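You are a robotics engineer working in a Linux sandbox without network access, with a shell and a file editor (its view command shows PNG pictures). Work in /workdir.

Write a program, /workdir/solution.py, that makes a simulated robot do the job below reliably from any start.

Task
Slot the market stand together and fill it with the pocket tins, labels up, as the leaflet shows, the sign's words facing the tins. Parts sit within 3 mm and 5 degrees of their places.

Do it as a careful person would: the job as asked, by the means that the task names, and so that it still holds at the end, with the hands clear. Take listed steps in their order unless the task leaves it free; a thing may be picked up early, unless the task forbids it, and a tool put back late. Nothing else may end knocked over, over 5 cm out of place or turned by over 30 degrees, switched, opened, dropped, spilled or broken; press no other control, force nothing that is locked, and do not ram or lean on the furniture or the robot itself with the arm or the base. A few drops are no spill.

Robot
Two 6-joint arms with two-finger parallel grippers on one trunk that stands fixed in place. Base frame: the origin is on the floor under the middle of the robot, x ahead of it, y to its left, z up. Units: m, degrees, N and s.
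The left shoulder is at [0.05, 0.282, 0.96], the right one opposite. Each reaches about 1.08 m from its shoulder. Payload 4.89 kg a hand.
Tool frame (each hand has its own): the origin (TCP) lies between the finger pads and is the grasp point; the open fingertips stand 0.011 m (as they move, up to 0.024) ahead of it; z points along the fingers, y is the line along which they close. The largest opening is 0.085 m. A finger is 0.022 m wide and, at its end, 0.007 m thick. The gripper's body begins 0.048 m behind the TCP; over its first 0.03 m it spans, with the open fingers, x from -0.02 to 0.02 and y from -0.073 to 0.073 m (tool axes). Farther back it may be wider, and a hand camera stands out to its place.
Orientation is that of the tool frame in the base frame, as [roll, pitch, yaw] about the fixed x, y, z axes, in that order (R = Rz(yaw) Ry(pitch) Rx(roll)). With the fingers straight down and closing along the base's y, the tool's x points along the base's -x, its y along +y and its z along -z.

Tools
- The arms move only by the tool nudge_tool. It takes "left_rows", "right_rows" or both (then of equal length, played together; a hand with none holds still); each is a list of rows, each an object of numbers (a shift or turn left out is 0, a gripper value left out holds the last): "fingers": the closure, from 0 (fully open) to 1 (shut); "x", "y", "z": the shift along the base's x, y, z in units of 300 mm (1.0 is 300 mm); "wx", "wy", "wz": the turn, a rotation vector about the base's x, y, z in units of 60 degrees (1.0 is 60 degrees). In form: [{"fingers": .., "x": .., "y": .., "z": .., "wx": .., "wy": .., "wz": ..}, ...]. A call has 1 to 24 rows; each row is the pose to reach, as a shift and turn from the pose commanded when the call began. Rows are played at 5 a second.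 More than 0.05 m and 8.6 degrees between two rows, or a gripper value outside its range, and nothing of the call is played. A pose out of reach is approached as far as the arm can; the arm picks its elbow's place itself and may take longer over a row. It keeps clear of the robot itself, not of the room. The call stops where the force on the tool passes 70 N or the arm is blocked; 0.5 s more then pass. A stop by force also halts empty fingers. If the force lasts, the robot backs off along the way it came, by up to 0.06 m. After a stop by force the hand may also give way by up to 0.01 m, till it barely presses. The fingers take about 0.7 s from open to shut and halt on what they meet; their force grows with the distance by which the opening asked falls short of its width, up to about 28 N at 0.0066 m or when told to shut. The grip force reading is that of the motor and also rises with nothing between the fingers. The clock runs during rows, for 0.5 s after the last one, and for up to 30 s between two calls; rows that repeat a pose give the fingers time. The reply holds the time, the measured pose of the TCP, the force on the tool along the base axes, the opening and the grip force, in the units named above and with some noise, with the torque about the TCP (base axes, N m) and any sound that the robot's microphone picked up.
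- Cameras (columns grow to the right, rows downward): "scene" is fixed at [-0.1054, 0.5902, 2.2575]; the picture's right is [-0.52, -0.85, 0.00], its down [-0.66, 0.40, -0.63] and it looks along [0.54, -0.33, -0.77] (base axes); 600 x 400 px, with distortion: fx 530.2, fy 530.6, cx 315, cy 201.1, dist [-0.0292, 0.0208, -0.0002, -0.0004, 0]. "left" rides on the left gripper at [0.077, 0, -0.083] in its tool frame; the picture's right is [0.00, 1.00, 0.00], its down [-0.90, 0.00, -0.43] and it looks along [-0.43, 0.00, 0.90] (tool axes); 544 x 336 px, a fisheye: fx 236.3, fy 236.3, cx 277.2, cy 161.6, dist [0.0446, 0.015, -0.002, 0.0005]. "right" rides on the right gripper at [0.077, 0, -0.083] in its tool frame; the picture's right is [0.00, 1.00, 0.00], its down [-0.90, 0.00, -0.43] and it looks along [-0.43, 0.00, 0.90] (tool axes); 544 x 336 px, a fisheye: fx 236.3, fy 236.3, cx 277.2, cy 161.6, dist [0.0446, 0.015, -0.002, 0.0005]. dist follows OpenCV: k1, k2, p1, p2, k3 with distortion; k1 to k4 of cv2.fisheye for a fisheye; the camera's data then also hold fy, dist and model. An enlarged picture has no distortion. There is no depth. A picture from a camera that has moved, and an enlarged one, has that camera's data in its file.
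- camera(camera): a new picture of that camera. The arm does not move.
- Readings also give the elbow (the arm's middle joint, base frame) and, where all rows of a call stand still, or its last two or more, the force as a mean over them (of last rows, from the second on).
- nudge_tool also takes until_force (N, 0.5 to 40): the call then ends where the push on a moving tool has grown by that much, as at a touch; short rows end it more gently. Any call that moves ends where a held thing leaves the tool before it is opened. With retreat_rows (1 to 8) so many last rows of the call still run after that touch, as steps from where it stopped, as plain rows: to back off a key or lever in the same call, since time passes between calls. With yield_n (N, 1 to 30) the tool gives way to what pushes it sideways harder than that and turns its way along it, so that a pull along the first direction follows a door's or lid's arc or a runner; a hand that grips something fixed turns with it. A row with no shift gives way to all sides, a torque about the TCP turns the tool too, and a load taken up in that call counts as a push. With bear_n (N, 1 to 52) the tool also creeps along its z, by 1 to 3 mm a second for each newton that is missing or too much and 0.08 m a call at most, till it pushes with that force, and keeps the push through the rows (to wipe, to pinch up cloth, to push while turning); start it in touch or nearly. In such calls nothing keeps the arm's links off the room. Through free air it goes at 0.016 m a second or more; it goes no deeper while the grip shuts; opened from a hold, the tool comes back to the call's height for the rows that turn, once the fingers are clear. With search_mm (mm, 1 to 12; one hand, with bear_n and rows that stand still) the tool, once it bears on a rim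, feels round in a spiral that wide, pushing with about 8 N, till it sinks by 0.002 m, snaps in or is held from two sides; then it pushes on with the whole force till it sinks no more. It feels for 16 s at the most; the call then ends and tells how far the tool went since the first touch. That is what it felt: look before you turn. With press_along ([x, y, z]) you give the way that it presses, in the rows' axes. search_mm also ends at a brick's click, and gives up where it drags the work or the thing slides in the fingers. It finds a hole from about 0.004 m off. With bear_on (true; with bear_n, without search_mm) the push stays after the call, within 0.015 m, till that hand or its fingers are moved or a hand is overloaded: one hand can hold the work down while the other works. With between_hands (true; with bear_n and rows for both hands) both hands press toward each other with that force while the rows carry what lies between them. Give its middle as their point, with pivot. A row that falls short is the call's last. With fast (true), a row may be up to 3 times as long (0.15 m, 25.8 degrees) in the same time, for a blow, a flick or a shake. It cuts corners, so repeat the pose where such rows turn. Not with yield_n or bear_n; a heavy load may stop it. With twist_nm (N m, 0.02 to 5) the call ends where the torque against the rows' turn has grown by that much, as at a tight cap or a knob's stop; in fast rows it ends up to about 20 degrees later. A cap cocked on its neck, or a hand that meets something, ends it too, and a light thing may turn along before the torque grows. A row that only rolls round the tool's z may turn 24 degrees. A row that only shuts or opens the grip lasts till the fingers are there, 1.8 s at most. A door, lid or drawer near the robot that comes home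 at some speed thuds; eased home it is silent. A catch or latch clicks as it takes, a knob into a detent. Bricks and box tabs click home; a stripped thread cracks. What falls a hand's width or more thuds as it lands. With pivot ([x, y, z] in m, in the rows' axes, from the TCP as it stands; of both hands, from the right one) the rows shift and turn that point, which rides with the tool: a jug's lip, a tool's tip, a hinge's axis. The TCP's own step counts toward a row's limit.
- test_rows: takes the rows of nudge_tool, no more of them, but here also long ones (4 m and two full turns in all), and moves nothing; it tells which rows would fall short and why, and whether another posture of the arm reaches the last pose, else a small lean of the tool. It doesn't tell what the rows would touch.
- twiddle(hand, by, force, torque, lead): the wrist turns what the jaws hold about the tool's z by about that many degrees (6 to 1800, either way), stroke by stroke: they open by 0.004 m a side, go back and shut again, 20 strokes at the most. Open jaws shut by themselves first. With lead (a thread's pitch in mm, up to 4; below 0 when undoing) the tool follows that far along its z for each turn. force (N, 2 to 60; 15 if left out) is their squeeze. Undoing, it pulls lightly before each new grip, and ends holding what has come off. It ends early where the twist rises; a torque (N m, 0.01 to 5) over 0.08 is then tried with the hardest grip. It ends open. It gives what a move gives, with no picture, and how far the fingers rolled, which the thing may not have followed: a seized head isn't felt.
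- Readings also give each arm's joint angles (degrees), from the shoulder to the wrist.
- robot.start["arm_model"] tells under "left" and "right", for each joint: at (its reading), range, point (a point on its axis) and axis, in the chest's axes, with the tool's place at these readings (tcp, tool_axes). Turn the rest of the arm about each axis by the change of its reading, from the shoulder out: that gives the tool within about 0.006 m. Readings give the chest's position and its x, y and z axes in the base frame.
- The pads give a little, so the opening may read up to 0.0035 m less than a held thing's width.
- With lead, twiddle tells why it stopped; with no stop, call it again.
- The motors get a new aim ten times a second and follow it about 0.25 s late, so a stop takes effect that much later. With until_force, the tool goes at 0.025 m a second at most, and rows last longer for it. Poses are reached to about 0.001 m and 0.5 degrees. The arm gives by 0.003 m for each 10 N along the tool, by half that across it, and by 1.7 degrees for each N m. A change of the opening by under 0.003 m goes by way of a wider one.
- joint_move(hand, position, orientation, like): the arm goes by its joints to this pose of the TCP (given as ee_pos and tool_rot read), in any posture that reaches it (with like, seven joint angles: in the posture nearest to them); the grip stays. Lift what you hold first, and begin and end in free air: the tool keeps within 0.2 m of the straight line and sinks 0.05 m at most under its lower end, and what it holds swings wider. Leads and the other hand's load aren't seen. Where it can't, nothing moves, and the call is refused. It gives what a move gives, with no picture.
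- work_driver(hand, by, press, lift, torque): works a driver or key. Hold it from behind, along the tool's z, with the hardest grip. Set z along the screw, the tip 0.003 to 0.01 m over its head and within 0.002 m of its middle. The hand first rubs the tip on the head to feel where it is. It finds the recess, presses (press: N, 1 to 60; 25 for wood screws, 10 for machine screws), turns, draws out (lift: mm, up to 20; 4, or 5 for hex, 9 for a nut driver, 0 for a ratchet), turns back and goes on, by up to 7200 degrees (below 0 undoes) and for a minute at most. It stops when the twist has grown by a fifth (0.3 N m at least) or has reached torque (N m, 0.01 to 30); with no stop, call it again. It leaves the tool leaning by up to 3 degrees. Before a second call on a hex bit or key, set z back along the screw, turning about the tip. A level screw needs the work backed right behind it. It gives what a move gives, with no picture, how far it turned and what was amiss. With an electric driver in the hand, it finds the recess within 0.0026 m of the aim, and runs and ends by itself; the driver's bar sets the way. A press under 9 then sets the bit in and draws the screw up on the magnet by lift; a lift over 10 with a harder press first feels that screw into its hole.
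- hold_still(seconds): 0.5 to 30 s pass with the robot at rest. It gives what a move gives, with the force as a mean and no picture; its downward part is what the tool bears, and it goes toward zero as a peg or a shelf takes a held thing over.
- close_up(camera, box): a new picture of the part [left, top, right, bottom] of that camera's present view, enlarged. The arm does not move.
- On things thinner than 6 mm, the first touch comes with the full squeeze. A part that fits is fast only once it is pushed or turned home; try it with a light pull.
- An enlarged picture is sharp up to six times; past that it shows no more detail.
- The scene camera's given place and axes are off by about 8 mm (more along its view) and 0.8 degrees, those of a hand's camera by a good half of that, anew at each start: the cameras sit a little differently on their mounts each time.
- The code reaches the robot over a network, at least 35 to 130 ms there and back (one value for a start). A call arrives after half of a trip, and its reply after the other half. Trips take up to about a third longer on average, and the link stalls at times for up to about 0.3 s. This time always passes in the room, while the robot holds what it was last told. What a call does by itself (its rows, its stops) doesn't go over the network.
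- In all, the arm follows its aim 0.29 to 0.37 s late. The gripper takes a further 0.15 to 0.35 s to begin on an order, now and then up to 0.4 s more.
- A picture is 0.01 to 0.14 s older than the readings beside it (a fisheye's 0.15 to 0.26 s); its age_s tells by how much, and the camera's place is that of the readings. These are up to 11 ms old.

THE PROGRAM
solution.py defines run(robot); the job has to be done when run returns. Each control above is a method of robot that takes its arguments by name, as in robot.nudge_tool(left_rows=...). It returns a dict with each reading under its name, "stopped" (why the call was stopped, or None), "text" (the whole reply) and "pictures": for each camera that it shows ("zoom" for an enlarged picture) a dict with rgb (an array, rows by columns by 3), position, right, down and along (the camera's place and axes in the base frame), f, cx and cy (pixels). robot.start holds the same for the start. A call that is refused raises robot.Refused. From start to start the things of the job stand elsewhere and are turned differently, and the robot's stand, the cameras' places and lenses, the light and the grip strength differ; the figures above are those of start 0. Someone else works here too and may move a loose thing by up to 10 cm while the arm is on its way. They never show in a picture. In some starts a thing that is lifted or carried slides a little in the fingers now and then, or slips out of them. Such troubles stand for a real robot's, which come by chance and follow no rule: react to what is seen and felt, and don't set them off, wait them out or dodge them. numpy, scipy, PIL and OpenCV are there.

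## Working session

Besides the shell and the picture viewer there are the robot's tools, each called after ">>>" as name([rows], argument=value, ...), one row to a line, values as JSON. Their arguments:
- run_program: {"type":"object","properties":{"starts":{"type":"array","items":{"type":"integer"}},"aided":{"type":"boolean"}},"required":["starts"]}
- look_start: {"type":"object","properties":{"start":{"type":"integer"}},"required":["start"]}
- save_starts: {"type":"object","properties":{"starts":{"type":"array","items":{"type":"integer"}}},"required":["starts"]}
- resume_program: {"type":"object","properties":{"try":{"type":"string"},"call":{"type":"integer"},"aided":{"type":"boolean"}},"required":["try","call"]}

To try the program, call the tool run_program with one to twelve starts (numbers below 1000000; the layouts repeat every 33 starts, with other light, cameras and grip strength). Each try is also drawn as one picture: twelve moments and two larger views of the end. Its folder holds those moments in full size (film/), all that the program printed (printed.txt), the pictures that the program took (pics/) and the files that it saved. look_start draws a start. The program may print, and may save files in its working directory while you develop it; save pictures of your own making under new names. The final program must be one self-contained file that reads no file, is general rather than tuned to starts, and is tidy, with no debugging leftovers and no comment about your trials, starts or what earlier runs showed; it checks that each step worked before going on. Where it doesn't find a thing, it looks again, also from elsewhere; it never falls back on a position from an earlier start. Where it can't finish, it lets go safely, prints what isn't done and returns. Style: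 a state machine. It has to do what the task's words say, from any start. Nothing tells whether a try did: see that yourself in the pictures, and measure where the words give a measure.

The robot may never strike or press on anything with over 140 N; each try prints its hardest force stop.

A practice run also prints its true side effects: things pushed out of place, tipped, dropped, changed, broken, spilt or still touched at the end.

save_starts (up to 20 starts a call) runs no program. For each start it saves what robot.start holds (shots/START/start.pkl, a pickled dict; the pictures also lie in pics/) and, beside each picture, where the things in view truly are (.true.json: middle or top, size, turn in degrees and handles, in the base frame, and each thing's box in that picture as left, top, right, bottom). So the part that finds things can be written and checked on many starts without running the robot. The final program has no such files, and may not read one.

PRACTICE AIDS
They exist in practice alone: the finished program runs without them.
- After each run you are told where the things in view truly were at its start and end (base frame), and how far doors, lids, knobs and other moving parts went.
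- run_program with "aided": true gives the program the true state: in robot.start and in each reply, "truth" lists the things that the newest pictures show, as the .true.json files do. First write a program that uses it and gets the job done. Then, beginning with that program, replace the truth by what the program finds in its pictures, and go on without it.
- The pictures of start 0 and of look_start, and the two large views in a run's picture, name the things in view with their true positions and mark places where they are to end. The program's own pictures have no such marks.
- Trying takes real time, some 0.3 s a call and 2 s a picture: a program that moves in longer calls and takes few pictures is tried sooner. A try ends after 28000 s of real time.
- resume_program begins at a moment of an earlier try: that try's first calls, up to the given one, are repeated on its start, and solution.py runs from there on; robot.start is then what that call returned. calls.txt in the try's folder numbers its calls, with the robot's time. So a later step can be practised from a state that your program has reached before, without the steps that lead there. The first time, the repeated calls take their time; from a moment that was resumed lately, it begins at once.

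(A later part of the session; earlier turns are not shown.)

```bash
cd /workdir && cat src/c_arm.py
```

```text
# ---------------------------------------------------------------- the arms

LINK_RADIUS = 0.06
ROWS_PER_CALL = 21
SETTLED = 1.4 * MM


class Halted(Exception):
    """A move through free air was stopped."""

    def __init__(self, arm, reason):
        super().__init__(reason)
        self.arm = arm


@functools.lru_cache(maxsize=None)
def hand_skin(opening_mm):
    boxes = np.vstack([gripper_boxes(opening_mm * MM), CAMERA_BOXES])
    fine = boxes[:, 1, 2] > -0.01
    return np.vstack([skin(boxes[fine], 5 * MM), skin(boxes[~fine], 13 * MM)])


def bare_hand(opening):
    """Points on the hand, in the tool frame."""
    return hand_skin(round(opening / MM))


def loaded_hand(shape, grip):
    """Points on the hand and on the thing that it holds, in the tool frame."""
    return np.vstack([bare_hand(shape.width(grip)), carry(inverse(grip), shape.skin)])


def steps(start, end, length=0.04, angle=7.5):
    """Poses along the straight way from start (left out) to end."""
    distance, degrees = gap_between(start, end)
    count = max(1, int(np.ceil(max(distance / length, degrees / angle))))
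    move, rotation = end[:3, 3] - start[:3, 3], rotation_between(start, end)
    return [placed(twist(np.r_[0, 0, 0, part * rotation]) @ start, start[:3, 3] + part * move)
            for part in np.arange(1, count + 1) / count]


class Arm:
    """One arm with its hand's camera. Each arm keeps its own measure of where the desk frame is."""

    def __init__(self, robot, name):
        def length(vector, axis):
            return np.linalg.norm(np.cross(vector, axis))

        self.robot, self.name, self.reading = robot, name, robot.start
        model, chest = robot.start["arm_model"][name], np.array(robot.start["chest position"])
        joints, tcp = np.array(model["point"]), np.array(model["tcp"])
        across, fingers = np.array(model["axis"][1]), np.array(model["tool_axes"][2])
        self.base = chest + joints[0]
        self.upper, self.fore = length(joints[3] - joints[1], across), length(joints[4] - joints[3], across)
        self.link, self.hand = length(joints[6] - joints[5], fingers), (tcp - joints[5]) @ fingers
        self.offset = (joints[5] - joints[0]) @ across
        self.lens = {key: value for key, value in robot.start["pictures"][name].items() if key != "rgb"}
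        self.lens_size = np.array(np.shape(robot.start["pictures"][name]["rgb"])[1::-1])
        self.aim = self.measured()
        self.mount = inverse(self.aim) @ camera_pose(self.lens)
        self.eye, self.desk, self.calibrated = self.mount, np.eye(4), False
        self.pad_offset = None  # how far along the tool's y the camera sees the middle between the pads

    # What the arm reads.

    def read(self, key):
        return np.array(self.reading[f"{self.name}_{key}"], float)

    def measured(self):
        return placed(turn("xyz", self.read("tool_rot")), self.read("ee_pos"))

    @property
    def pose(self):
        return inverse(self.desk) @ self.measured()

    @property
    def target(self):
        """The pose that the arm was last told to take."""
        return inverse(self.desk) @ self.aim

    @property
    def opening(self):
        return float(np.clip(self.read("grip_width"), 0, FULL_OPENING))

    @property
    def force(self):
        return self.read("force") @ self.desk[:3, :3]

    # Where the arm can go.

    def outward(self, position):
        """The level direction from the arm's base to a position."""
        direction = (position - carry(inverse(self.desk), self.base)) * (1, 1, 0)
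        return direction / np.linalg.norm(direction)

    def bearing(self, position):
        x, y, _ = self.outward(position)
        return np.degrees(np.arctan2(y, x))

    def posture(self, pose, wrist_limit=168):
        """The reach left to spare at a pose (below zero if it can't be taken), and points along the links."""
        x, y, z, position = (self.desk @ pose)[:3].T
        wrist = position - self.hand * z - self.base
        radius = np.hypot(*wrist[:2])
        if radius < 0.24:
            return -MM, None
        angle = np.arctan2(wrist[1], wrist[0]) - np.arcsin(self.offset / radius)
        across = np.array([-np.sin(angle), np.cos(angle), 0])
        link = np.cross(z, across)
        bend = np.linalg.norm(link) + 1e-9
        link /= bend
        end = wrist - self.link * link - self.offset * across
        span = np.linalg.norm(end)
        spare = self.upper + self.fore - span
        if spare < 0 or span < 0.25 or bend < 0.3 or abs(np.arctan2(link @ y, -link @ x)) > np.radians(wrist_limit):
            return min(spare, -MM), None
        along = (self.upper ** 2 - self.fore ** 2 + span ** 2) / (2 * span)
        elbow = (along * end + np.sqrt(self.upper ** 2 - along ** 2) * np.cross(end, across)) / span
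        links = np.vstack([np.linspace(elbow, end, 6), np.linspace(end, wrist - self.link * link, 3)[1:], wrist])
        return spare, carry(inverse(self.desk), links + self.base)

    @property
    def solids(self):
        """The hand and, roughly, the links, where they now are."""
        links = self.posture(self.pose)[1]
        boxes = [] if links is None else [Solid(np.stack([links - LINK_RADIUS, links + LINK_RADIUS], 1))]
        return [Solid(np.vstack([gripper_boxes(self.opening), CAMERA_BOXES]), self.pose), *boxes]

    def room(self, pose, bulk, solids):
        """The spare reach, and the clearance of the links and of the hand's bulk (points in the tool frame)."""
        spare, links = self.posture(pose)
        if spare < SPARE_REACH:
            return spare, -1.0
        return spare, min(clearance(carry(pose, bulk), solids), clearance(links, solids, 0.1) - LINK_RADIUS)

    def route(self, start, goal, bulk, solids, margin=0.018):
        """Corners of a clear way to the goal, the lowest that is found; None if there is none."""
        ends = [(end[:3, 3], self.room(end, bulk, solids)[1]) for end in (start, goal)]

        def clear(a, b):
            for pose in steps(a, b, 0.015, 5)[::-1]:
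                needed = min(margin, *(max(free, -0.05) - 1.5 * MM + 0.2 * np.linalg.norm(pose[:3, 3] - at) for at, free in ends))
                if self.room(pose, bulk, solids)[1] < needed:
                    return False
            return True

        def raised(pose, height, pull):
            return shift(*(max(height - pose[2, 3], 0) * UP - pull * self.outward(pose[:3, 3]))) @ pose

        if self.posture(goal)[0] < SPARE_REACH:
            return None
        if clear(start, goal):
            return [goal]
        lowest = min(start[2, 3], goal[2, 3])
        for height in lowest + np.array([0.03, 0.06, 0.09, 0.12, 0.16, 0.2, 0.25, 0.3]):
            pulls = (0, 0.03, 0.07, 0.14)
            firsts = [p for p in (raised(start, height, pull) for pull in pulls) if clear(start, p)]
            lasts = [p for p in (raised(goal, height, pull) for pull in pulls) if firsts and clear(goal, p)]
            for first, last in itertools.product(firsts, lasts):
                if clear(first, last):
                    return [first, last, goal]
            for first, last, swing in itertools.product(firsts[-1:], lasts[-1:], (0, -45, 45)):
                middle = (first[:3, 3] + last[:3, 3]) / 2
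                neutral = placed(hand_pose(self.bearing(middle) + swing, 20), middle)
                if clear(first, neutral) and clear(neutral, last):
                    return [first, neutral, last, goal]
        return self.route(start, goal, bulk, solids, margin / 2) if margin > 0.005 else None

    def vantages(self, point, heading, tilt, distance, bulk, solids):
        """Free poses from which the camera looks at a point, beginning with the nearest to the one asked for."""
        aside = np.cross(self.outward(point), UP)
        changes = itertools.product((0, 0.04, 0.08, 0.13), (0, -20, 20, -40, 40, -65, 65, -90, 90), range(0, 50, 7))
        for farther, swing, lean in sorted(changes, key=lambda change: np.abs(change) @ (250, 0.6, 1)):
            pose = twist(np.r_[0, 0, 0, np.radians(lean) * aside]) @ hand_pose(heading + swing, tilt)
            pose = placed(pose, point - carry(pose @ self.eye, (0, 0, distance + farther)))
            spare, free = self.room(pose, bulk, solids)
            if spare > 0.015 and free > 0.02 and (pose @ self.eye)[2, 2] < -0.4:
                yield pose

    # Moving.

    def play(self, poses, opening=None, **options):
        """Play poses as rows; gives the reason if the move was stopped. The fingers narrow first, or widen last."""
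        grips = [{}] * len(poses)
        if opening is not None:
            first = len(poses) - 3 if opening > self.opening else 0
            grips[first:] = [{"fingers": float(np.clip(1 - opening / FULL_OPENING, 0, 1))}] * len(poses[first:])
        for first in range(0, len(poses), ROWS_PER_CALL):
            aims = [self.desk @ pose for pose in poses[first:first + ROWS_PER_CALL]]
            moves = [np.r_[(aim - self.aim)[:3, 3] / 0.3, np.degrees(rotation_between(self.aim, aim)) / 60] for aim in aims]
            rows = [dict(zip(("x", "y", "z", "wx", "wy", "wz"), move.tolist()), **grip)
                    for move, grip in zip(moves, grips[first:])]
            self.reading = self.robot.nudge_tool(**{f"{self.name}_rows": rows}, **options)
            stopped = self.reading["stopped"]
            if not stopped and "as far as the arm can" in self.reading["text"]:
                stopped = gap_between(self.measured(), aims[-1])[0] > 2.5 * MM and "the rows fell short"
            if stopped:
                self.aim = self.stopped_aim([self.aim, *aims], stopped)
                return stopped
            self.aim = self.measured() if options.keys() & {"yield_n", "bear_n"} else aims[-1]
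        return None

    def stopped_aim(self, aims, reason):
        """What the arm is told to hold after a stop: a pose on the rows' line, or else the one it has."""
        measured = self.measured()
        if "row's line" not in reason:
            return measured
        line = [pose for a, b in zip(aims, aims[1:]) for pose in [a, *steps(a, b, 0.2 * MM, 0.1)]]
        return min(line, key=lambda pose: gap_between(pose, measured)[0])

    def follow(self, corners, opening=None, length=0.04):
        """Go through free air by these corners and come to rest."""
        poses = [self.target]
        for corner in corners:
            poses += steps(poses[-1], corner, length)
            poses.append(corner)
        stopped = self.play(poses[1:] + [corners[-1]], opening)
        if stopped:
            raise Halted(self, stopped)

    def creep(self, *corners):
        """A short, slow move, after which the order held is checked against where the hand is; gives the miss."""
        self.follow(corners, length=0.006)
        miss = gap_between(self.aim, self.measured())[0]
        share = 0.3 if miss < SETTLED else 0.85
        change = twist(np.r_[0, 0, 0, 0.3 * rotation_between(self.aim, self.measured())])
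        self.aim = placed(change @ self.aim, ((1 - share) * self.aim + share * self.measured())[:3, 3])
        return miss

    def settle(self, goal):
        """Creep to a pose in free air, again if the hand ends up beside it."""
        for _ in range(3):
            if self.creep(goal) < SETTLED:
                break

    def feel(self, goal, force, length, **options):
        """Move toward a goal until something resists; tells whether something did."""
        return self.play(steps(self.target, goal, length, 1) + [goal], until_force=force, **options)

    def set_fingers(self, opening):
        self.play([self.target] * 3, opening)

    # Looking.

    def look(self, points):
        """An enlarged picture that holds these points."""
        local = carry(inverse(self.pose @ self.eye), points)
        flat = np.clip(local[:, :2] / np.maximum(local[:, 2:], 0.02), -1.3, 1.3)
        half = np.clip(np.ptp(flat, axis=0).max() / 2 + 0.04, 0.2, 1.1)
        u, v = np.clip((flat.min(0) + flat.max(0)) / 2, (half - 1.4, -0.6), (1.4 - half, 0.6))
        corners = distort(self.lens, np.array([[u - half, v, 1], [u + half, v, 1]]))
        box = [corners[0, 0], corners[:, 1].mean() - 8, corners[1, 0], corners[:, 1].mean() + 8]
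        picture = self.robot.close_up(camera=self.name, box=[int(round(b)) for b in box])["pictures"]["zoom"]
        return View(picture, inverse(self.desk) @ camera_pose(picture) @ inverse(self.mount), self.eye, self.opening)

    def calibrate(self, sightings, plinth):
        """Find the camera's true seat and the desk frame from views of the plinth, each with its pose as fitted."""
        matches = []
        for view, pose in sightings:
            index, found, normals, strength, _ = view.match(PLINTH, pose, 0.8 * MM)
            seen = strength > 0
            matches.append((view, PLINTH.points[index[seen]], found[seen], normals[seen]))

        def changes(x):
            return self.mount @ twist(x[:6]), twist(np.r_[x[6:9], 0, 0, x[9]])

        def errors(x):
            eye, desk = changes(x)
            parts = [x[:6] / 0.02]
            for view, points, found, normals in matches:
                local = carry(inverse(view.tool @ eye) @ desk @ plinth, points)
                parts.append(np.sum((view.centre + view.f * local[:, :2] / local[:, 2:] - found) * normals, 1))
            return np.concatenate(parts)

        rough = least_squares(errors, np.zeros(10), x_scale=0.01).x
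        result = least_squares(errors, rough, x_scale=0.01, loss="cauchy", f_scale=0.4)
        self.calibrated = np.median(np.abs(result.fun)) < 0.6
        log(self.name, "calibration", result.x[:3] * 1e3, np.degrees(result.x[3:6]), "residual %.2f" % np.median(np.abs(result.fun)))  #dev
        if self.calibrated:
            self.eye, desk = changes(result.x)
            self.desk = self.desk @ desk
```

```bash
cd /workdir && cat src/b_vision.py src/d_world.py
```

```text
# ---------------------------------------------------------------- seeing

CONTRAST = np.array([[1 / 3, 1 / 3, 1 / 3], [1.0, -1.0, 0.0], [0.0, 0.8, -0.8]], np.float32)
EDGE_MIN = 0.035
RIM_SCALE = 2000  # pixels per metre from which the bare rim round a label shows
BINS = 8


def camera_pose(picture):
    u, _, v = np.linalg.svd(np.column_stack([picture["right"], picture["down"], picture["along"]]))
    pose = shift(*picture["position"])
    pose[:3, :3] = u @ v
    return pose


def distort(picture, rays):
    """The pixels at which a camera with a real lens shows rays given in its own axes."""
    k = picture["dist"]
    off_axis = np.hypot(rays[..., 0], rays[..., 1]) + 1e-9
    if picture["model"] == "fisheye":
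        t = np.arctan2(off_axis, rays[..., 2])
        radius = t * (1 + k[0] * t ** 2 + k[1] * t ** 4 + k[2] * t ** 6 + k[3] * t ** 8)
    else:
        t = np.minimum(off_axis / np.maximum(rays[..., 2], 1e-6), 2)
        radius = t * (1 + k[0] * t ** 2 + k[1] * t ** 4)
    scale = (radius / off_axis)[..., None] * (picture["f"], picture["fy"])
    return rays[..., :2] * scale + (picture["cx"], picture["cy"])


def sample(image, pixels):
    pixels = pixels.astype(np.float32)
    return cv2.remap(image, pixels[..., 0], pixels[..., 1], cv2.INTER_LINEAR, borderMode=cv2.BORDER_REPLICATE)


class View:
    """An enlarged picture, with the camera's and the hand's poses when it was taken."""

    def __init__(self, picture, tool, eye, opening):
        self.rgb = np.asarray(picture["rgb"])
        self.f, self.centre = picture["f"], np.array([picture["cx"], picture["cy"]])
        self.tool, self.camera, self.opening, self.blockers = tool, tool @ eye, opening, []
        self.image = cv2.GaussianBlur(self.rgb.astype(np.float32) @ CONTRAST.T, (0, 0), 0.8)
        self.size = np.array(self.rgb.shape[1::-1])

    def project(self, points):
        local = carry(inverse(self.camera), points)
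        depth = np.maximum(local[..., 2], 1e-3)
        return self.centre + self.f * local[..., :2] / depth[..., None], depth

    def shows(self, points, solids=(), border=4):
        pixels, depth = self.project(points)
        inside = ((pixels > border) & (pixels < self.size - 1 - border)).all(1) & (depth > 0.015)
        fingers = gripper_boxes(self.opening) + np.array([-1, 1])[:, None] * 1.5 * MM
        return inside & ~hidden(self.camera[:3, 3], points, [Solid(fingers, self.tool), *self.blockers, *solids])

    def colours(self, points):
        return sample(self.rgb, self.project(points)[0][None])[0].astype(float)

    def edges(self, shape, pose, solids=()):
        """The samples of a shape that should show: indices, pixels, unit normals and pixels per metre."""
        points = carry(pose, shape.points)
        sight = self.camera[:3, 3] - points
        sight /= np.linalg.norm(sight, axis=1, keepdims=True)
        facing = np.sum(shape.facings @ pose[:3, :3].T * sight, 1)
        tangents = shape.tangents @ pose[:3, :3].T
        own = [] if shape.round else [Solid(shape.boxes, pose)]
        index = np.flatnonzero(self.shows(points, [*own, *solids])
                               & ((facing > 0.12) | ~shape.facings.any(1))
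                               & (np.abs(np.sum(tangents * sight, 1)) < 0.97))
        pixels, depth = self.project(points[index])
        along = self.project(points[index] + 1e-4 * tangents[index])[0] - pixels
        along /= np.linalg.norm(along, axis=1, keepdims=True) + 1e-12
        return index, pixels, along[:, ::-1] * (-1, 1), self.f / depth

    def match(self, shape, pose, reach, solids=()):
        """For each sample that should show, the picture's edge within reach (m) across it."""
        index, pixels, normals, scale = self.edges(shape, pose, solids)
        if not len(index):
            return index, pixels, normals, np.zeros(0), scale
        span = np.clip(reach * scale, 1.5, 30)[:, None]
        steps = np.arange(-np.ceil(span.max()) - 1, np.ceil(span.max()) + 1.1, 0.5)
        line = pixels[:, None] + steps[:, None] * normals[:, None]
        aside = 1.5 * normals[:, None, ::-1] * (1, -1)
        before, on, after = (sample(self.image, line + k * aside) for k in (-1, 0, 1))
        profile = (before + on + after) / 3
        across = np.linalg.norm(profile[:, 2:] - profile[:, :-2], axis=2)
        lengthwise = np.linalg.norm(after - before, axis=2)[:, 1:-1] / 3
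        light = profile[..., 0].mean(1, keepdims=True) + 25
        a, b, c, steps = across[:, :-2], across[:, 1:-1], across[:, 2:], steps[2:-2]
        peak = (b >= a) & (b > c) & (b > 2 * lengthwise[:, 1:-1]) & (b > EDGE_MIN * light) & (np.abs(steps) <= span)
        whiteness = (profile @ np.linalg.inv(CONTRAST).T).min(2)
        rising = shape.rising[index] & (scale > RIM_SCALE)
        peak &= ~rising[:, None] | (whiteness[:, 3:-1] > whiteness[:, 1:-3])
        merit = np.where(peak, np.sqrt(b / light) * np.exp(-(steps / span) ** 2), 0)
        best = np.arange(len(index)), merit.argmax(1)
        offset = steps[best[1]] + 0.25 * (a - c)[best] / np.minimum((a - 2 * b + c)[best], -1e-6)
        strength = np.where(peak[best], (b / light)[best], 0)
        offset = np.where(peak[best], offset, 0)
        return index, pixels + offset[:, None] * normals, normals, strength, scale

    def edge_maps(self, radius):
        """How much more than its surroundings each pixel lies near an edge, for each edge direction."""
        gx, gy = (cv2.Sobel(self.image, cv2.CV_32F, *d, scale=0.125) for d in ((1, 0), (0, 1)))
        xx, yy, xy = (gx * gx).sum(2), (gy * gy).sum(2), (gx * gy).sum(2)
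        power = np.hypot(xx - yy, 2 * xy) / (cv2.blur(self.image[..., 0], (9, 9)) + 25) ** 2
        strength, direction = power / (power + (2 * EDGE_MIN) ** 2), np.arctan2(2 * xy, xx - yy) / 2
        disc = cv2.getStructuringElement(cv2.MORPH_ELLIPSE, (2 * radius + 1,) * 2)
        maps = []
        for k in range(BINS):
            near = cv2.dilate((strength * np.cos(direction - k * np.pi / BINS) ** 10).astype(np.float32), disc)
            near = cv2.GaussianBlur(near, (0, 0), 0.6 * radius)
            maps.append(near - 0.7 * cv2.blur(near, (10 * radius + 1,) * 2))
        return np.array(maps)


class Fit:
    """A pose, the share of the expected edges that the pictures bear out, and how many they are."""

    def __init__(self, pose, shares, count):
        self.pose, self.shares, self.count = pose, shares, count
        self.support = min(shares, default=0.0)

    def good(self, support=0.55, count=25):
        return self.support >= support and self.count >= count


def fit_pose(shape, pose, views, sigma, reach=3 * MM, solids=()):
    """Refine a pose. Sigma is how far it may be off: three shifts (mm) and three turns (degrees), in its own axes."""
    stiffness = np.diag(1 / (np.r_[np.array(sigma[:3]) * MM, np.radians(sigma[3:])] + 1e-7) ** 2)
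    prior, change = pose, np.zeros(6)
    for reach in np.geomspace(reach, 0.7 * MM, max(3, int(2.5 * np.log2(reach / (0.35 * MM))))):
        matches = [view.match(shape, pose, reach, solids) for view in views]
        for _ in range(3):
            lhs, rhs = stiffness.copy(), -stiffness @ change
            for view, (index, found, normals, strength, scale) in zip(views, matches):
                to_camera = inverse(view.camera) @ pose
                local = carry(to_camera, shape.points[index])
                flat = local[:, :2] / local[:, 2:]
                error = np.sum((view.centre + view.f * flat - found) * normals, 1)
                pull = np.c_[normals, -np.sum(normals * flat, 1)] * (view.f / local[:, 2:]) @ to_camera[:3, :3]
                jacobian = np.c_[pull, np.cross(shape.points[index], pull)]
                noise = np.maximum(0.5, 0.15 * MM * scale)
                weight = np.minimum(strength / (3 * EDGE_MIN), 1) / (3 * noise) ** 2
                weight /= 1 + (error / np.maximum(noise, 0.35 * reach * scale)) ** 2
                lhs += jacobian.T @ (weight[:, None] * jacobian)
                rhs -= jacobian.T @ (weight * error)
            change += np.linalg.solve(lhs, rhs)
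            pose = prior @ twist(change)
    return judge_pose(shape, pose, views, solids)


def judge_pose(shape, pose, views, solids=()):
    shares, count = [], 0
    for view in views:
        index, found, _, strength, scale = view.match(shape, pose, 0.8 * MM, solids)
        error = np.linalg.norm(view.project(carry(pose, shape.points[index]))[0] - found, axis=1)
        borne_out = (strength > 0) & (error < np.maximum(1.2, 0.6 * MM * scale))
        count += borne_out.sum()
        if len(index) >= 12:
            shares.append(borne_out.mean())
    return Fit(pose, shares, count)


def scan(shape, turns, views, low, high, step, count, plane=np.eye(3)[:2]):
    """The likeliest poses of a shape: each of the given poses is tried at all shifts in a plane from low to high."""
    xs, ys = np.arange(low[0], high[0] + step, step), np.arange(low[1], high[1] + step, step)
    grid = np.stack(np.meshgrid(xs, ys, indexing="ij"), -1).reshape(-1, 2) @ plane
    scores = np.zeros((len(turns), len(grid)), np.float32)
    for view in views:
        axes, centre = view.camera[:3, :3], grid.mean(0) + turns[0][:3, 3]
        maps = view.edge_maps(max(1, round(0.6 * step * view.f / np.linalg.norm(centre - view.camera[:3, 3]))))
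        moves = (grid @ axes).astype(np.float32)
        for score, pose in zip(scores, turns):
            points = carry(pose, shape.points)
            eye = view.camera[:3, 3] - grid.mean(0)
            facing = np.sum(shape.facings @ pose[:3, :3].T * (eye - points), 1)
            own = [] if shape.round else [Solid(shape.boxes, pose)]
            index = np.flatnonzero(~hidden(eye, points, own) & (facing >= 0))
            index = index[np.linspace(0, len(index) - 1, min(len(index), 90)).astype(int)]
            local = carry(inverse(view.camera), points[index]).astype(np.float32)
            for point, along in zip(local, shape.tangents[index] @ pose[:3, :3].T @ axes):
                x, y, z = (moves + point).T
                z = np.maximum(z, 1e-3)
                u, v = x / z, y / z
                direction = np.arctan2(along[0] - u * along[2], v * along[2] - along[1])
                k = np.rint(direction * (BINS / np.pi)).astype(int) % BINS
                u, v = np.rint(u * view.f + view.centre[0]).astype(int), np.rint(v * view.f + view.centre[1]).astype(int)
                inside = (u >= 0) & (u < view.size[0]) & (v >= 0) & (v < view.size[1])
                score += maps[k, v * inside, u * inside] * inside / len(index)
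    best = scores.max(0).reshape(len(xs), len(ys))
    peaks = np.flatnonzero((best == cv2.dilate(best, np.ones((5, 5), np.uint8))) & (best > 0))
    peaks = peaks[np.argsort(-best.ravel()[peaks])][:count]
    return [shift(*grid[i]) @ turns[scores[:, i].argmax()] for i in peaks]


def register(view, things, solids, slack):
    """Correct a view's own pose, which may be off by slack, by known things in it; tells whether they show."""
    samples = []
    for thing in things:
        index, axes = view.edges(thing.shape, thing.pose, solids)[0], thing.pose[:3, :3].T
        samples += zip(carry(thing.pose, thing.shape.points[index]), thing.shape.tangents[index] @ axes,
                       np.zeros((len(index), 3)))
    if len(samples) < 40:
        return False
    scene = Shape("scene", samples, boxes_mm((0, 1, 0, 1, -99, -98)))
    guesses = scan(scene, [np.eye(4)], [view], (-slack, -slack), (slack, slack), 1.5 * MM, 3, view.camera[:3, :2].T)
    sigma = (slack / MM,) * 3 + (50 * slack,) * 3
    fit = max((fit_pose(scene, guess, [view], sigma, 2 * MM) for guess in [np.eye(4), *guesses]), key=lambda fit: fit.count)
    log("register", ps(fit.pose), "%.2f" % fit.support, fit.count)  #dev
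    if fit.good():
        view.camera, view.tool = inverse(fit.pose) @ view.camera, inverse(fit.pose) @ view.tool
    return fit.good()


def spot_plinth(pictures):
    """Rough poses of the plinth in the base frame, best first, from whole pictures of any cameras."""
    cell, half = 5 * MM, 29
    xs, ys = np.arange(0.15, 1.3, cell), np.arange(-1.0, 1.0, cell)
    px, py = np.meshgrid(*[np.arange(-half, half + 1) * cell] * 2, indexing="ij")
    templates = []
    for heading in range(-70, 71, 5):
        x, y = np.moveaxis(np.stack([px, py], -1) @ turn("z", heading)[:2, :2], -1, 0)
        stripe = (abs(x + 0.107) < 0.007) & (abs(y) < 0.11)
        flanks = (abs(x + 0.107) < 0.03) & (abs(y) < 0.13) & ~((abs(x + 0.107) < 0.012) & (abs(y) < 0.115))
        top = (abs(x - 0.01) < 0.1) & (abs(y) < 0.11)
        around = (abs(x) < 0.14) & (abs(y) < 0.14) & ((abs(x) > 0.125) | (abs(y) > 0.125))
        grooves = (abs(x - GROOVE_X) < 0.1) & (abs(abs(y) - GROOVE_Y) < 0.005)
        green = stripe / stripe.sum() - flanks / flanks.sum()
        light = around / around.sum() - 0.5 * top / top.sum() - 0.5 * grooves / grooves.sum()
        templates.append((heading, np.float32(np.dstack([green, 0.25 * light]))))
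    features = []
    for picture in pictures:
        r, g, b = np.moveaxis(cv2.GaussianBlur(np.float32(picture["rgb"]), (0, 0), 0.7) + 8, 2, 0)
        light = np.log((r + g + b) / np.median(r + g + b))
        features.append(np.dstack([np.clip(8 * (g - np.maximum(r, b)) / g, 0, 1), np.clip(light, -1.2, 0.3)]))
    found = []
    for z in np.arange(0.66, 0.87, 0.025):
        plane = np.stack([*np.meshgrid(xs, ys, indexing="ij"), np.full((len(xs), len(ys)), z)], -1)
        above = 0
        for picture, feature in zip(pictures, features):
            pixels = distort(picture, carry(inverse(camera_pose(picture)), plane))
            inside = ((pixels >= 0) & (pixels < feature.shape[1::-1])).all(2)
            above = above + sample(feature, pixels) * inside[..., None]
        for heading, template in templates:
            _, score, _, (j, i) = cv2.minMaxLoc(cv2.matchTemplate(np.float32(above), template, cv2.TM_CCORR))
            found.append((score, shift(xs[i + half], ys[j + half], z) @ turn("z", heading)))
    found.sort(key=lambda item: -item[0])
    distinct = []
    for _, pose in found:
        if all(gap_between(pose, other)[0] > 0.08 for other in distinct):
            distinct.append(pose)
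    return distinct[:3]


# ---------------------------------------------------------------- what stands on the desk

LEAFLET = Solid(boxes_mm((195, 560, -300, 250, -22, 40), (210, 560, -300, 250, -22, 270)))
ROOM = [Solid(boxes_mm((-240, 560, -610, 620, -60, -22))),  # the desk
        Solid(boxes_mm((-900, 560, -700, -602, -60, 900))),  # the wall beside it
        Solid(boxes_mm((-900, 560, 582, 900, -60, 142), (-900, 560, 700, 900, 142, 260),
                       (-220, 120, 700, 1000, 142, 540))),  # the counter on its other side, and what stands on it
        LEAFLET]
UNSEEN = Solid(boxes_mm((-240, 200, -610, 620, -22, 140)))
LOW_THINGS = Solid(boxes_mm((-240, 200, -610, 620, -22, 8)))
RACK = boxes_mm((-78, -52, -14, 14, 0, 13), (52, 78, -14, 14, 0, 13))
FIXTURES = {  # what a part comes on, in the part's frame
    SIDE: (RACK, boxes_mm((-140, 132, -71, 211, -9, 0))),
    SIGN: (RACK, boxes_mm((-136, 136, -19, 263, -9, 0))),
    SHELF: (boxes_mm((-64, -51, -45, 45, -8, 0), (51, 64, -45, 45, -8, 0)),)}
SPOTS = [(-0.03, -0.40), (-0.03, -0.20), (-0.10, 0.03), (0.0, 0.28)]
MORE_SPOTS = [(0.04, -0.25), (-0.14, -0.25), (-0.14, -0.48), (0.08, -0.48), (-0.14, 0.0), (0.05, 0.0),
              (-0.12, 0.22), (0.08, 0.22), (0.0, 0.42)]
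SPINS = {SIDE: (0,), SHELF: (0, 180), SIGN: (0,), TIN: range(0, 360, 15)}  # turns that leave a thing the same
REST_Z = {SIDE: MAT_Z, SHELF: MAT_Z + 8 * MM, SIGN: MAT_Z}


class Thing:
    def __init__(self, shape, pose, colour=None):
        self.shape, self.pose, self.colour = shape, pose, colour
        self.place, self.failed = None, []  # the tool's poses of grasps that came to nothing

    @property
    def solid(self):
        return Solid(self.shape.boxes, self.pose)

    @property
    def middle(self):
        return carry(self.pose, self.shape.middle)

    def outline(self, margin=0.0):
        return carry(self.pose, corners_of(self.shape.boxes, margin))


class Place:
    """Where a thing belongs: on the plinth, or on what fills the places below it."""

    def __init__(self, name, shape, spot, depth, below=(), colour=None):
        self.name, self.shape, self.spot, self.depth = name, shape, spot, depth
        self.below, self.colour, self.thing, self.tries = below, colour, None, 0

    @property
    def rise(self):
        """How much too high a thing lies that has not gone in."""
        return NOTCH if self.shape is SIGN else self.depth

    def home(self):
        points = [carry(place.thing.pose, self.spot) for place in self.below]
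        if self.shape is SIDE:
            return self.below[0].thing.pose @ shift(*self.spot)
        if self.shape is TIN:
            return shift(*points[0])
        x, y, _ = points[1] - points[0]
        return shift(*np.mean(points, axis=0)) @ turn("z", np.degrees(np.arctan2(y, x)))

    def holds(self, pose):
        """Whether a thing at this pose sits here."""
        home = self.home()
        x, y, z = carry(pose, self.shape.middle) - carry(home, self.shape.middle)
        angle = min(gap_between(pose, home @ turn("z", spin))[1] for spin in SPINS[self.shape])
        return np.hypot(x, y) < 4.5 * MM and abs(z) < 3 * MM and (tilt_of(pose) < 4.5 if self.shape.round else angle < 2.5)

    def fill(self, thing):
        thing.pose = placed(thing.pose, [*thing.pose[:2, 3], self.home()[2, 3]])
        thing.place, self.thing = self, thing

    def empty(self):
        self.thing.place, self.thing = None, None


class Rest(Place):
    """A spot at which a thing is set down for the time being."""

    def __init__(self, shape, pose):
        super().__init__("rest", shape, pose, 13 * MM if shape in (SIDE, SIGN) else 2 * MM)

    def home(self):
        return self.spot


def places_on(plinth):
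    """The places in the leaflet's order."""
    ground = Place("plinth", PLINTH, None, 0)
    ground.thing = plinth
    sides = [Place(f"{name} side", SIDE, (GROOVE_X, y, -GROOVE_DEPTH), GROOVE_DEPTH, [ground])
             for name, y in (("left", GROOVE_Y), ("right", -GROOVE_Y))]
    shelves = [Place(f"{name} shelf", SHELF, (x, 0, z), TAB_HEIGHT, sides)
               for name, (x, z) in zip(("lowest", "middle", "top"), TABS)]
    tins = [Place(f"{colour} tin {number}", TIN, (x, 0, POCKET_FLOOR), 11 * MM - POCKET_FLOOR, [shelf], colour)
            for colour, shelf in zip(ROW_COLOURS, shelves) for number, x in enumerate(POCKETS, 1)]
    return sides + shelves + tins + [Place("sign", SIGN, (FORK_X, 0, SIGN_SEAT), FORK_TOP - SIGN_SEAT, sides)]


def label_of(pose, view, solids=()):
    """Which salve the label at this pose stands for; None if no printed label is seen there."""
    x, y = np.mgrid[-16:17:1.0, -16:17:1.0].reshape(2, -1)
    points = carry(pose, np.c_[x, y, np.full_like(x, 19)][np.hypot(x, y) < 16.5] * MM)
    points = points[view.shows(points, solids)]
    if len(points) < 300:
        return None
    colours = view.colours(points)
    r, g, b = np.median(colours, axis=0)
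    darkest = colours[:, np.argmin((r, g, b))]
    printed = (np.percentile(darkest, 96) - np.median(darkest)) / max(r, g, b)
    log("label", pose[:3, 3] * 1e3, (r, g, b), "printed %.2f" % printed, level=2)  #dev
    if printed < 0.1:
        return None
    return "lavender" if b > g else "comfrey" if g > r else "calendula"


def faced(pose, view, solids=()):
    """The sign's pose, turned round if need be so that its lettered face, bordered in green, is where the view shows it."""
    x, z = np.mgrid[-110:111:2.0, 16:61:2.0].reshape(2, -1)
    eye = carry(inverse(pose), view.camera[:3, 3])
    points = carry(pose, np.c_[x, np.full_like(x, np.copysign(3, eye[1])), z] * MM)
    points = points[view.shows(points, solids)]
    if len(points) < 600 or abs(eye[1]) < 0.2 * np.linalg.norm(eye):
        return pose
    r, g, _ = view.colours(points).T
    log("sign face", np.sign(eye[1]), "%.2f" % np.mean(g > r), len(points))  #dev
    return pose if (np.mean(g > r) > 0.1) == (eye[1] < 0) else pose @ turn("z", 180)


class Desk:
    """The things that have been seen, and the fixtures that hold them."""

    def __init__(self):
        self.plinth = Thing(PLINTH, np.eye(4))
        self.things, self.fixtures = [], []
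        self.places, self.surveyed = places_on(self.plinth), False

    def solids(self, *without):
        return [thing.solid for thing in [self.plinth, *self.things] if thing not in without]

    @property
    def stand(self):
        return [self.plinth] + [thing for thing in self.things if thing.place]

    def loose(self, shape, colour=None):
        return [t for t in self.things if t.shape is shape and not t.place and colour in (None, t.colour)]

    def count(self, shape, colour=None):
        return sum(t.shape is shape and colour in (None, t.colour) for t in self.things)

    def missing(self):
        wanted = [(SIDE, None, 2), (SHELF, None, 3), (SIGN, None, 1)] + [(TIN, c, 3) for c in ROW_COLOURS]
        return {shape for shape, colour, number in wanted if self.count(shape, colour) < number}

    def move_stand(self, pose):
        """The plinth is at this pose, and what is on it has gone along."""
        change = pose @ inverse(self.plinth.pose)
        for thing in self.stand:
            thing.pose = change @ thing.pose

    def is_free(self, shape, pose):
        """Whether a thing could be at this pose without being inside a known one."""
        shrink = 7 * MM if shape.round else 3 * MM
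        reach = np.ptp(shape.skin, axis=0) / 2
        core = shape.middle + np.maximum(1 - shrink / reach, 0) * (shape.skin - shape.middle)
        return clearance(carry(pose, core), [LEAFLET, *self.solids()]) > 0

    def add(self, thing):
        if not self.surveyed:
            self.fixtures += [Solid(boxes, thing.pose) for boxes in FIXTURES.get(thing.shape, ())]
        self.things.append(thing)

    def refind(self, thing, view):
        """The best fit of a thing near where it was last seen."""
        guesses, sigma = [thing.pose], (5, 5, 3, 1, 1, 3)
        if thing.shape is TIN:
            sigma, at = (5, 5, 8, 15, 15, 0), thing.pose[:2, 3]
            guesses += [guess for z in thing.pose[2, 3] + np.array([-0.006, 0.006])
                        for guess in scan(TIN, [shift(z=z)], [view], at - 0.014, at + 0.014, 2 * MM, 1)]
        fits = [fit_pose(thing.shape, guess, [view], sigma, 4 * MM, self.solids(thing)) for guess in guesses]
        return max(fits, key=lambda fit: fit.count)

    def notice(self, shape, view, spot, radius):
        """Add the things of this shape that a view shows near a spot."""
        front = -0.24 if shape is TIN else -0.21
        low, high = np.maximum(spot[:2] - radius, (front, -0.6)), np.minimum(spot[:2] + radius, (0.2, 0.6))
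        if shape is TIN:
            turns, sigma = [shift(z=z) for z in (DESK_Z, MAT_Z)], (5, 5, 4, 8, 8, 0)
            guesses = scan(shape, turns, [view], low, high, 2.5 * MM, 24)
            for base in self.stand if self.surveyed else ():
                outline = base.outline(0.01)
                if base.shape in (PLINTH, SHELF) and (outline[:, :2].min(0) < high).all() and (outline[:, :2].max(0) > low).all():
                    turns = [shift(z=carry(base.pose, base.shape.skin)[:, 2].max() - depth) for depth in (0, 5 * MM)]
                    guesses += scan(shape, turns, [view], outline[:, :2].min(0), outline[:, :2].max(0), 2.5 * MM, 6)
        else:
            headings = range(-180, 180, 3) if self.surveyed else range(-12, 13, 3)
            turns, sigma = [shift(z=REST_Z[shape]) @ turn("z", a) for a in headings], (5, 5, 3, 0.5, 0.3, 3)
            guesses = scan(shape, turns, [view], low, high, 4 * MM, 8)
        for _ in range(2):
            fits = [fit_pose(shape, guess, [view], sigma, 4 * MM, self.solids()) for guess in guesses
                    if self.is_free(shape, guess)]
            known = len(self.things)
            for fit in sorted(fits, key=lambda fit: -fit.count):
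                log("candidate", shape.name, ps(fit.pose), "%.2f" % fit.support, fit.count, level=2)  #dev
                if not (fit.good(0.62, 30) if shape is TIN else fit.good(0.68, 100)) or not self.is_free(shape, fit.pose):
                    continue
                colour = label_of(fit.pose, view, self.solids()) if shape is TIN else None
                if colour or shape is not TIN:
                    self.add(Thing(shape, fit.pose, colour))
                    log("found", shape.name, colour or "", ps(fit.pose), "%.2f" % fit.support, fit.count)  #dev
            if len(self.things) == known or shape is TIN:
                break
```

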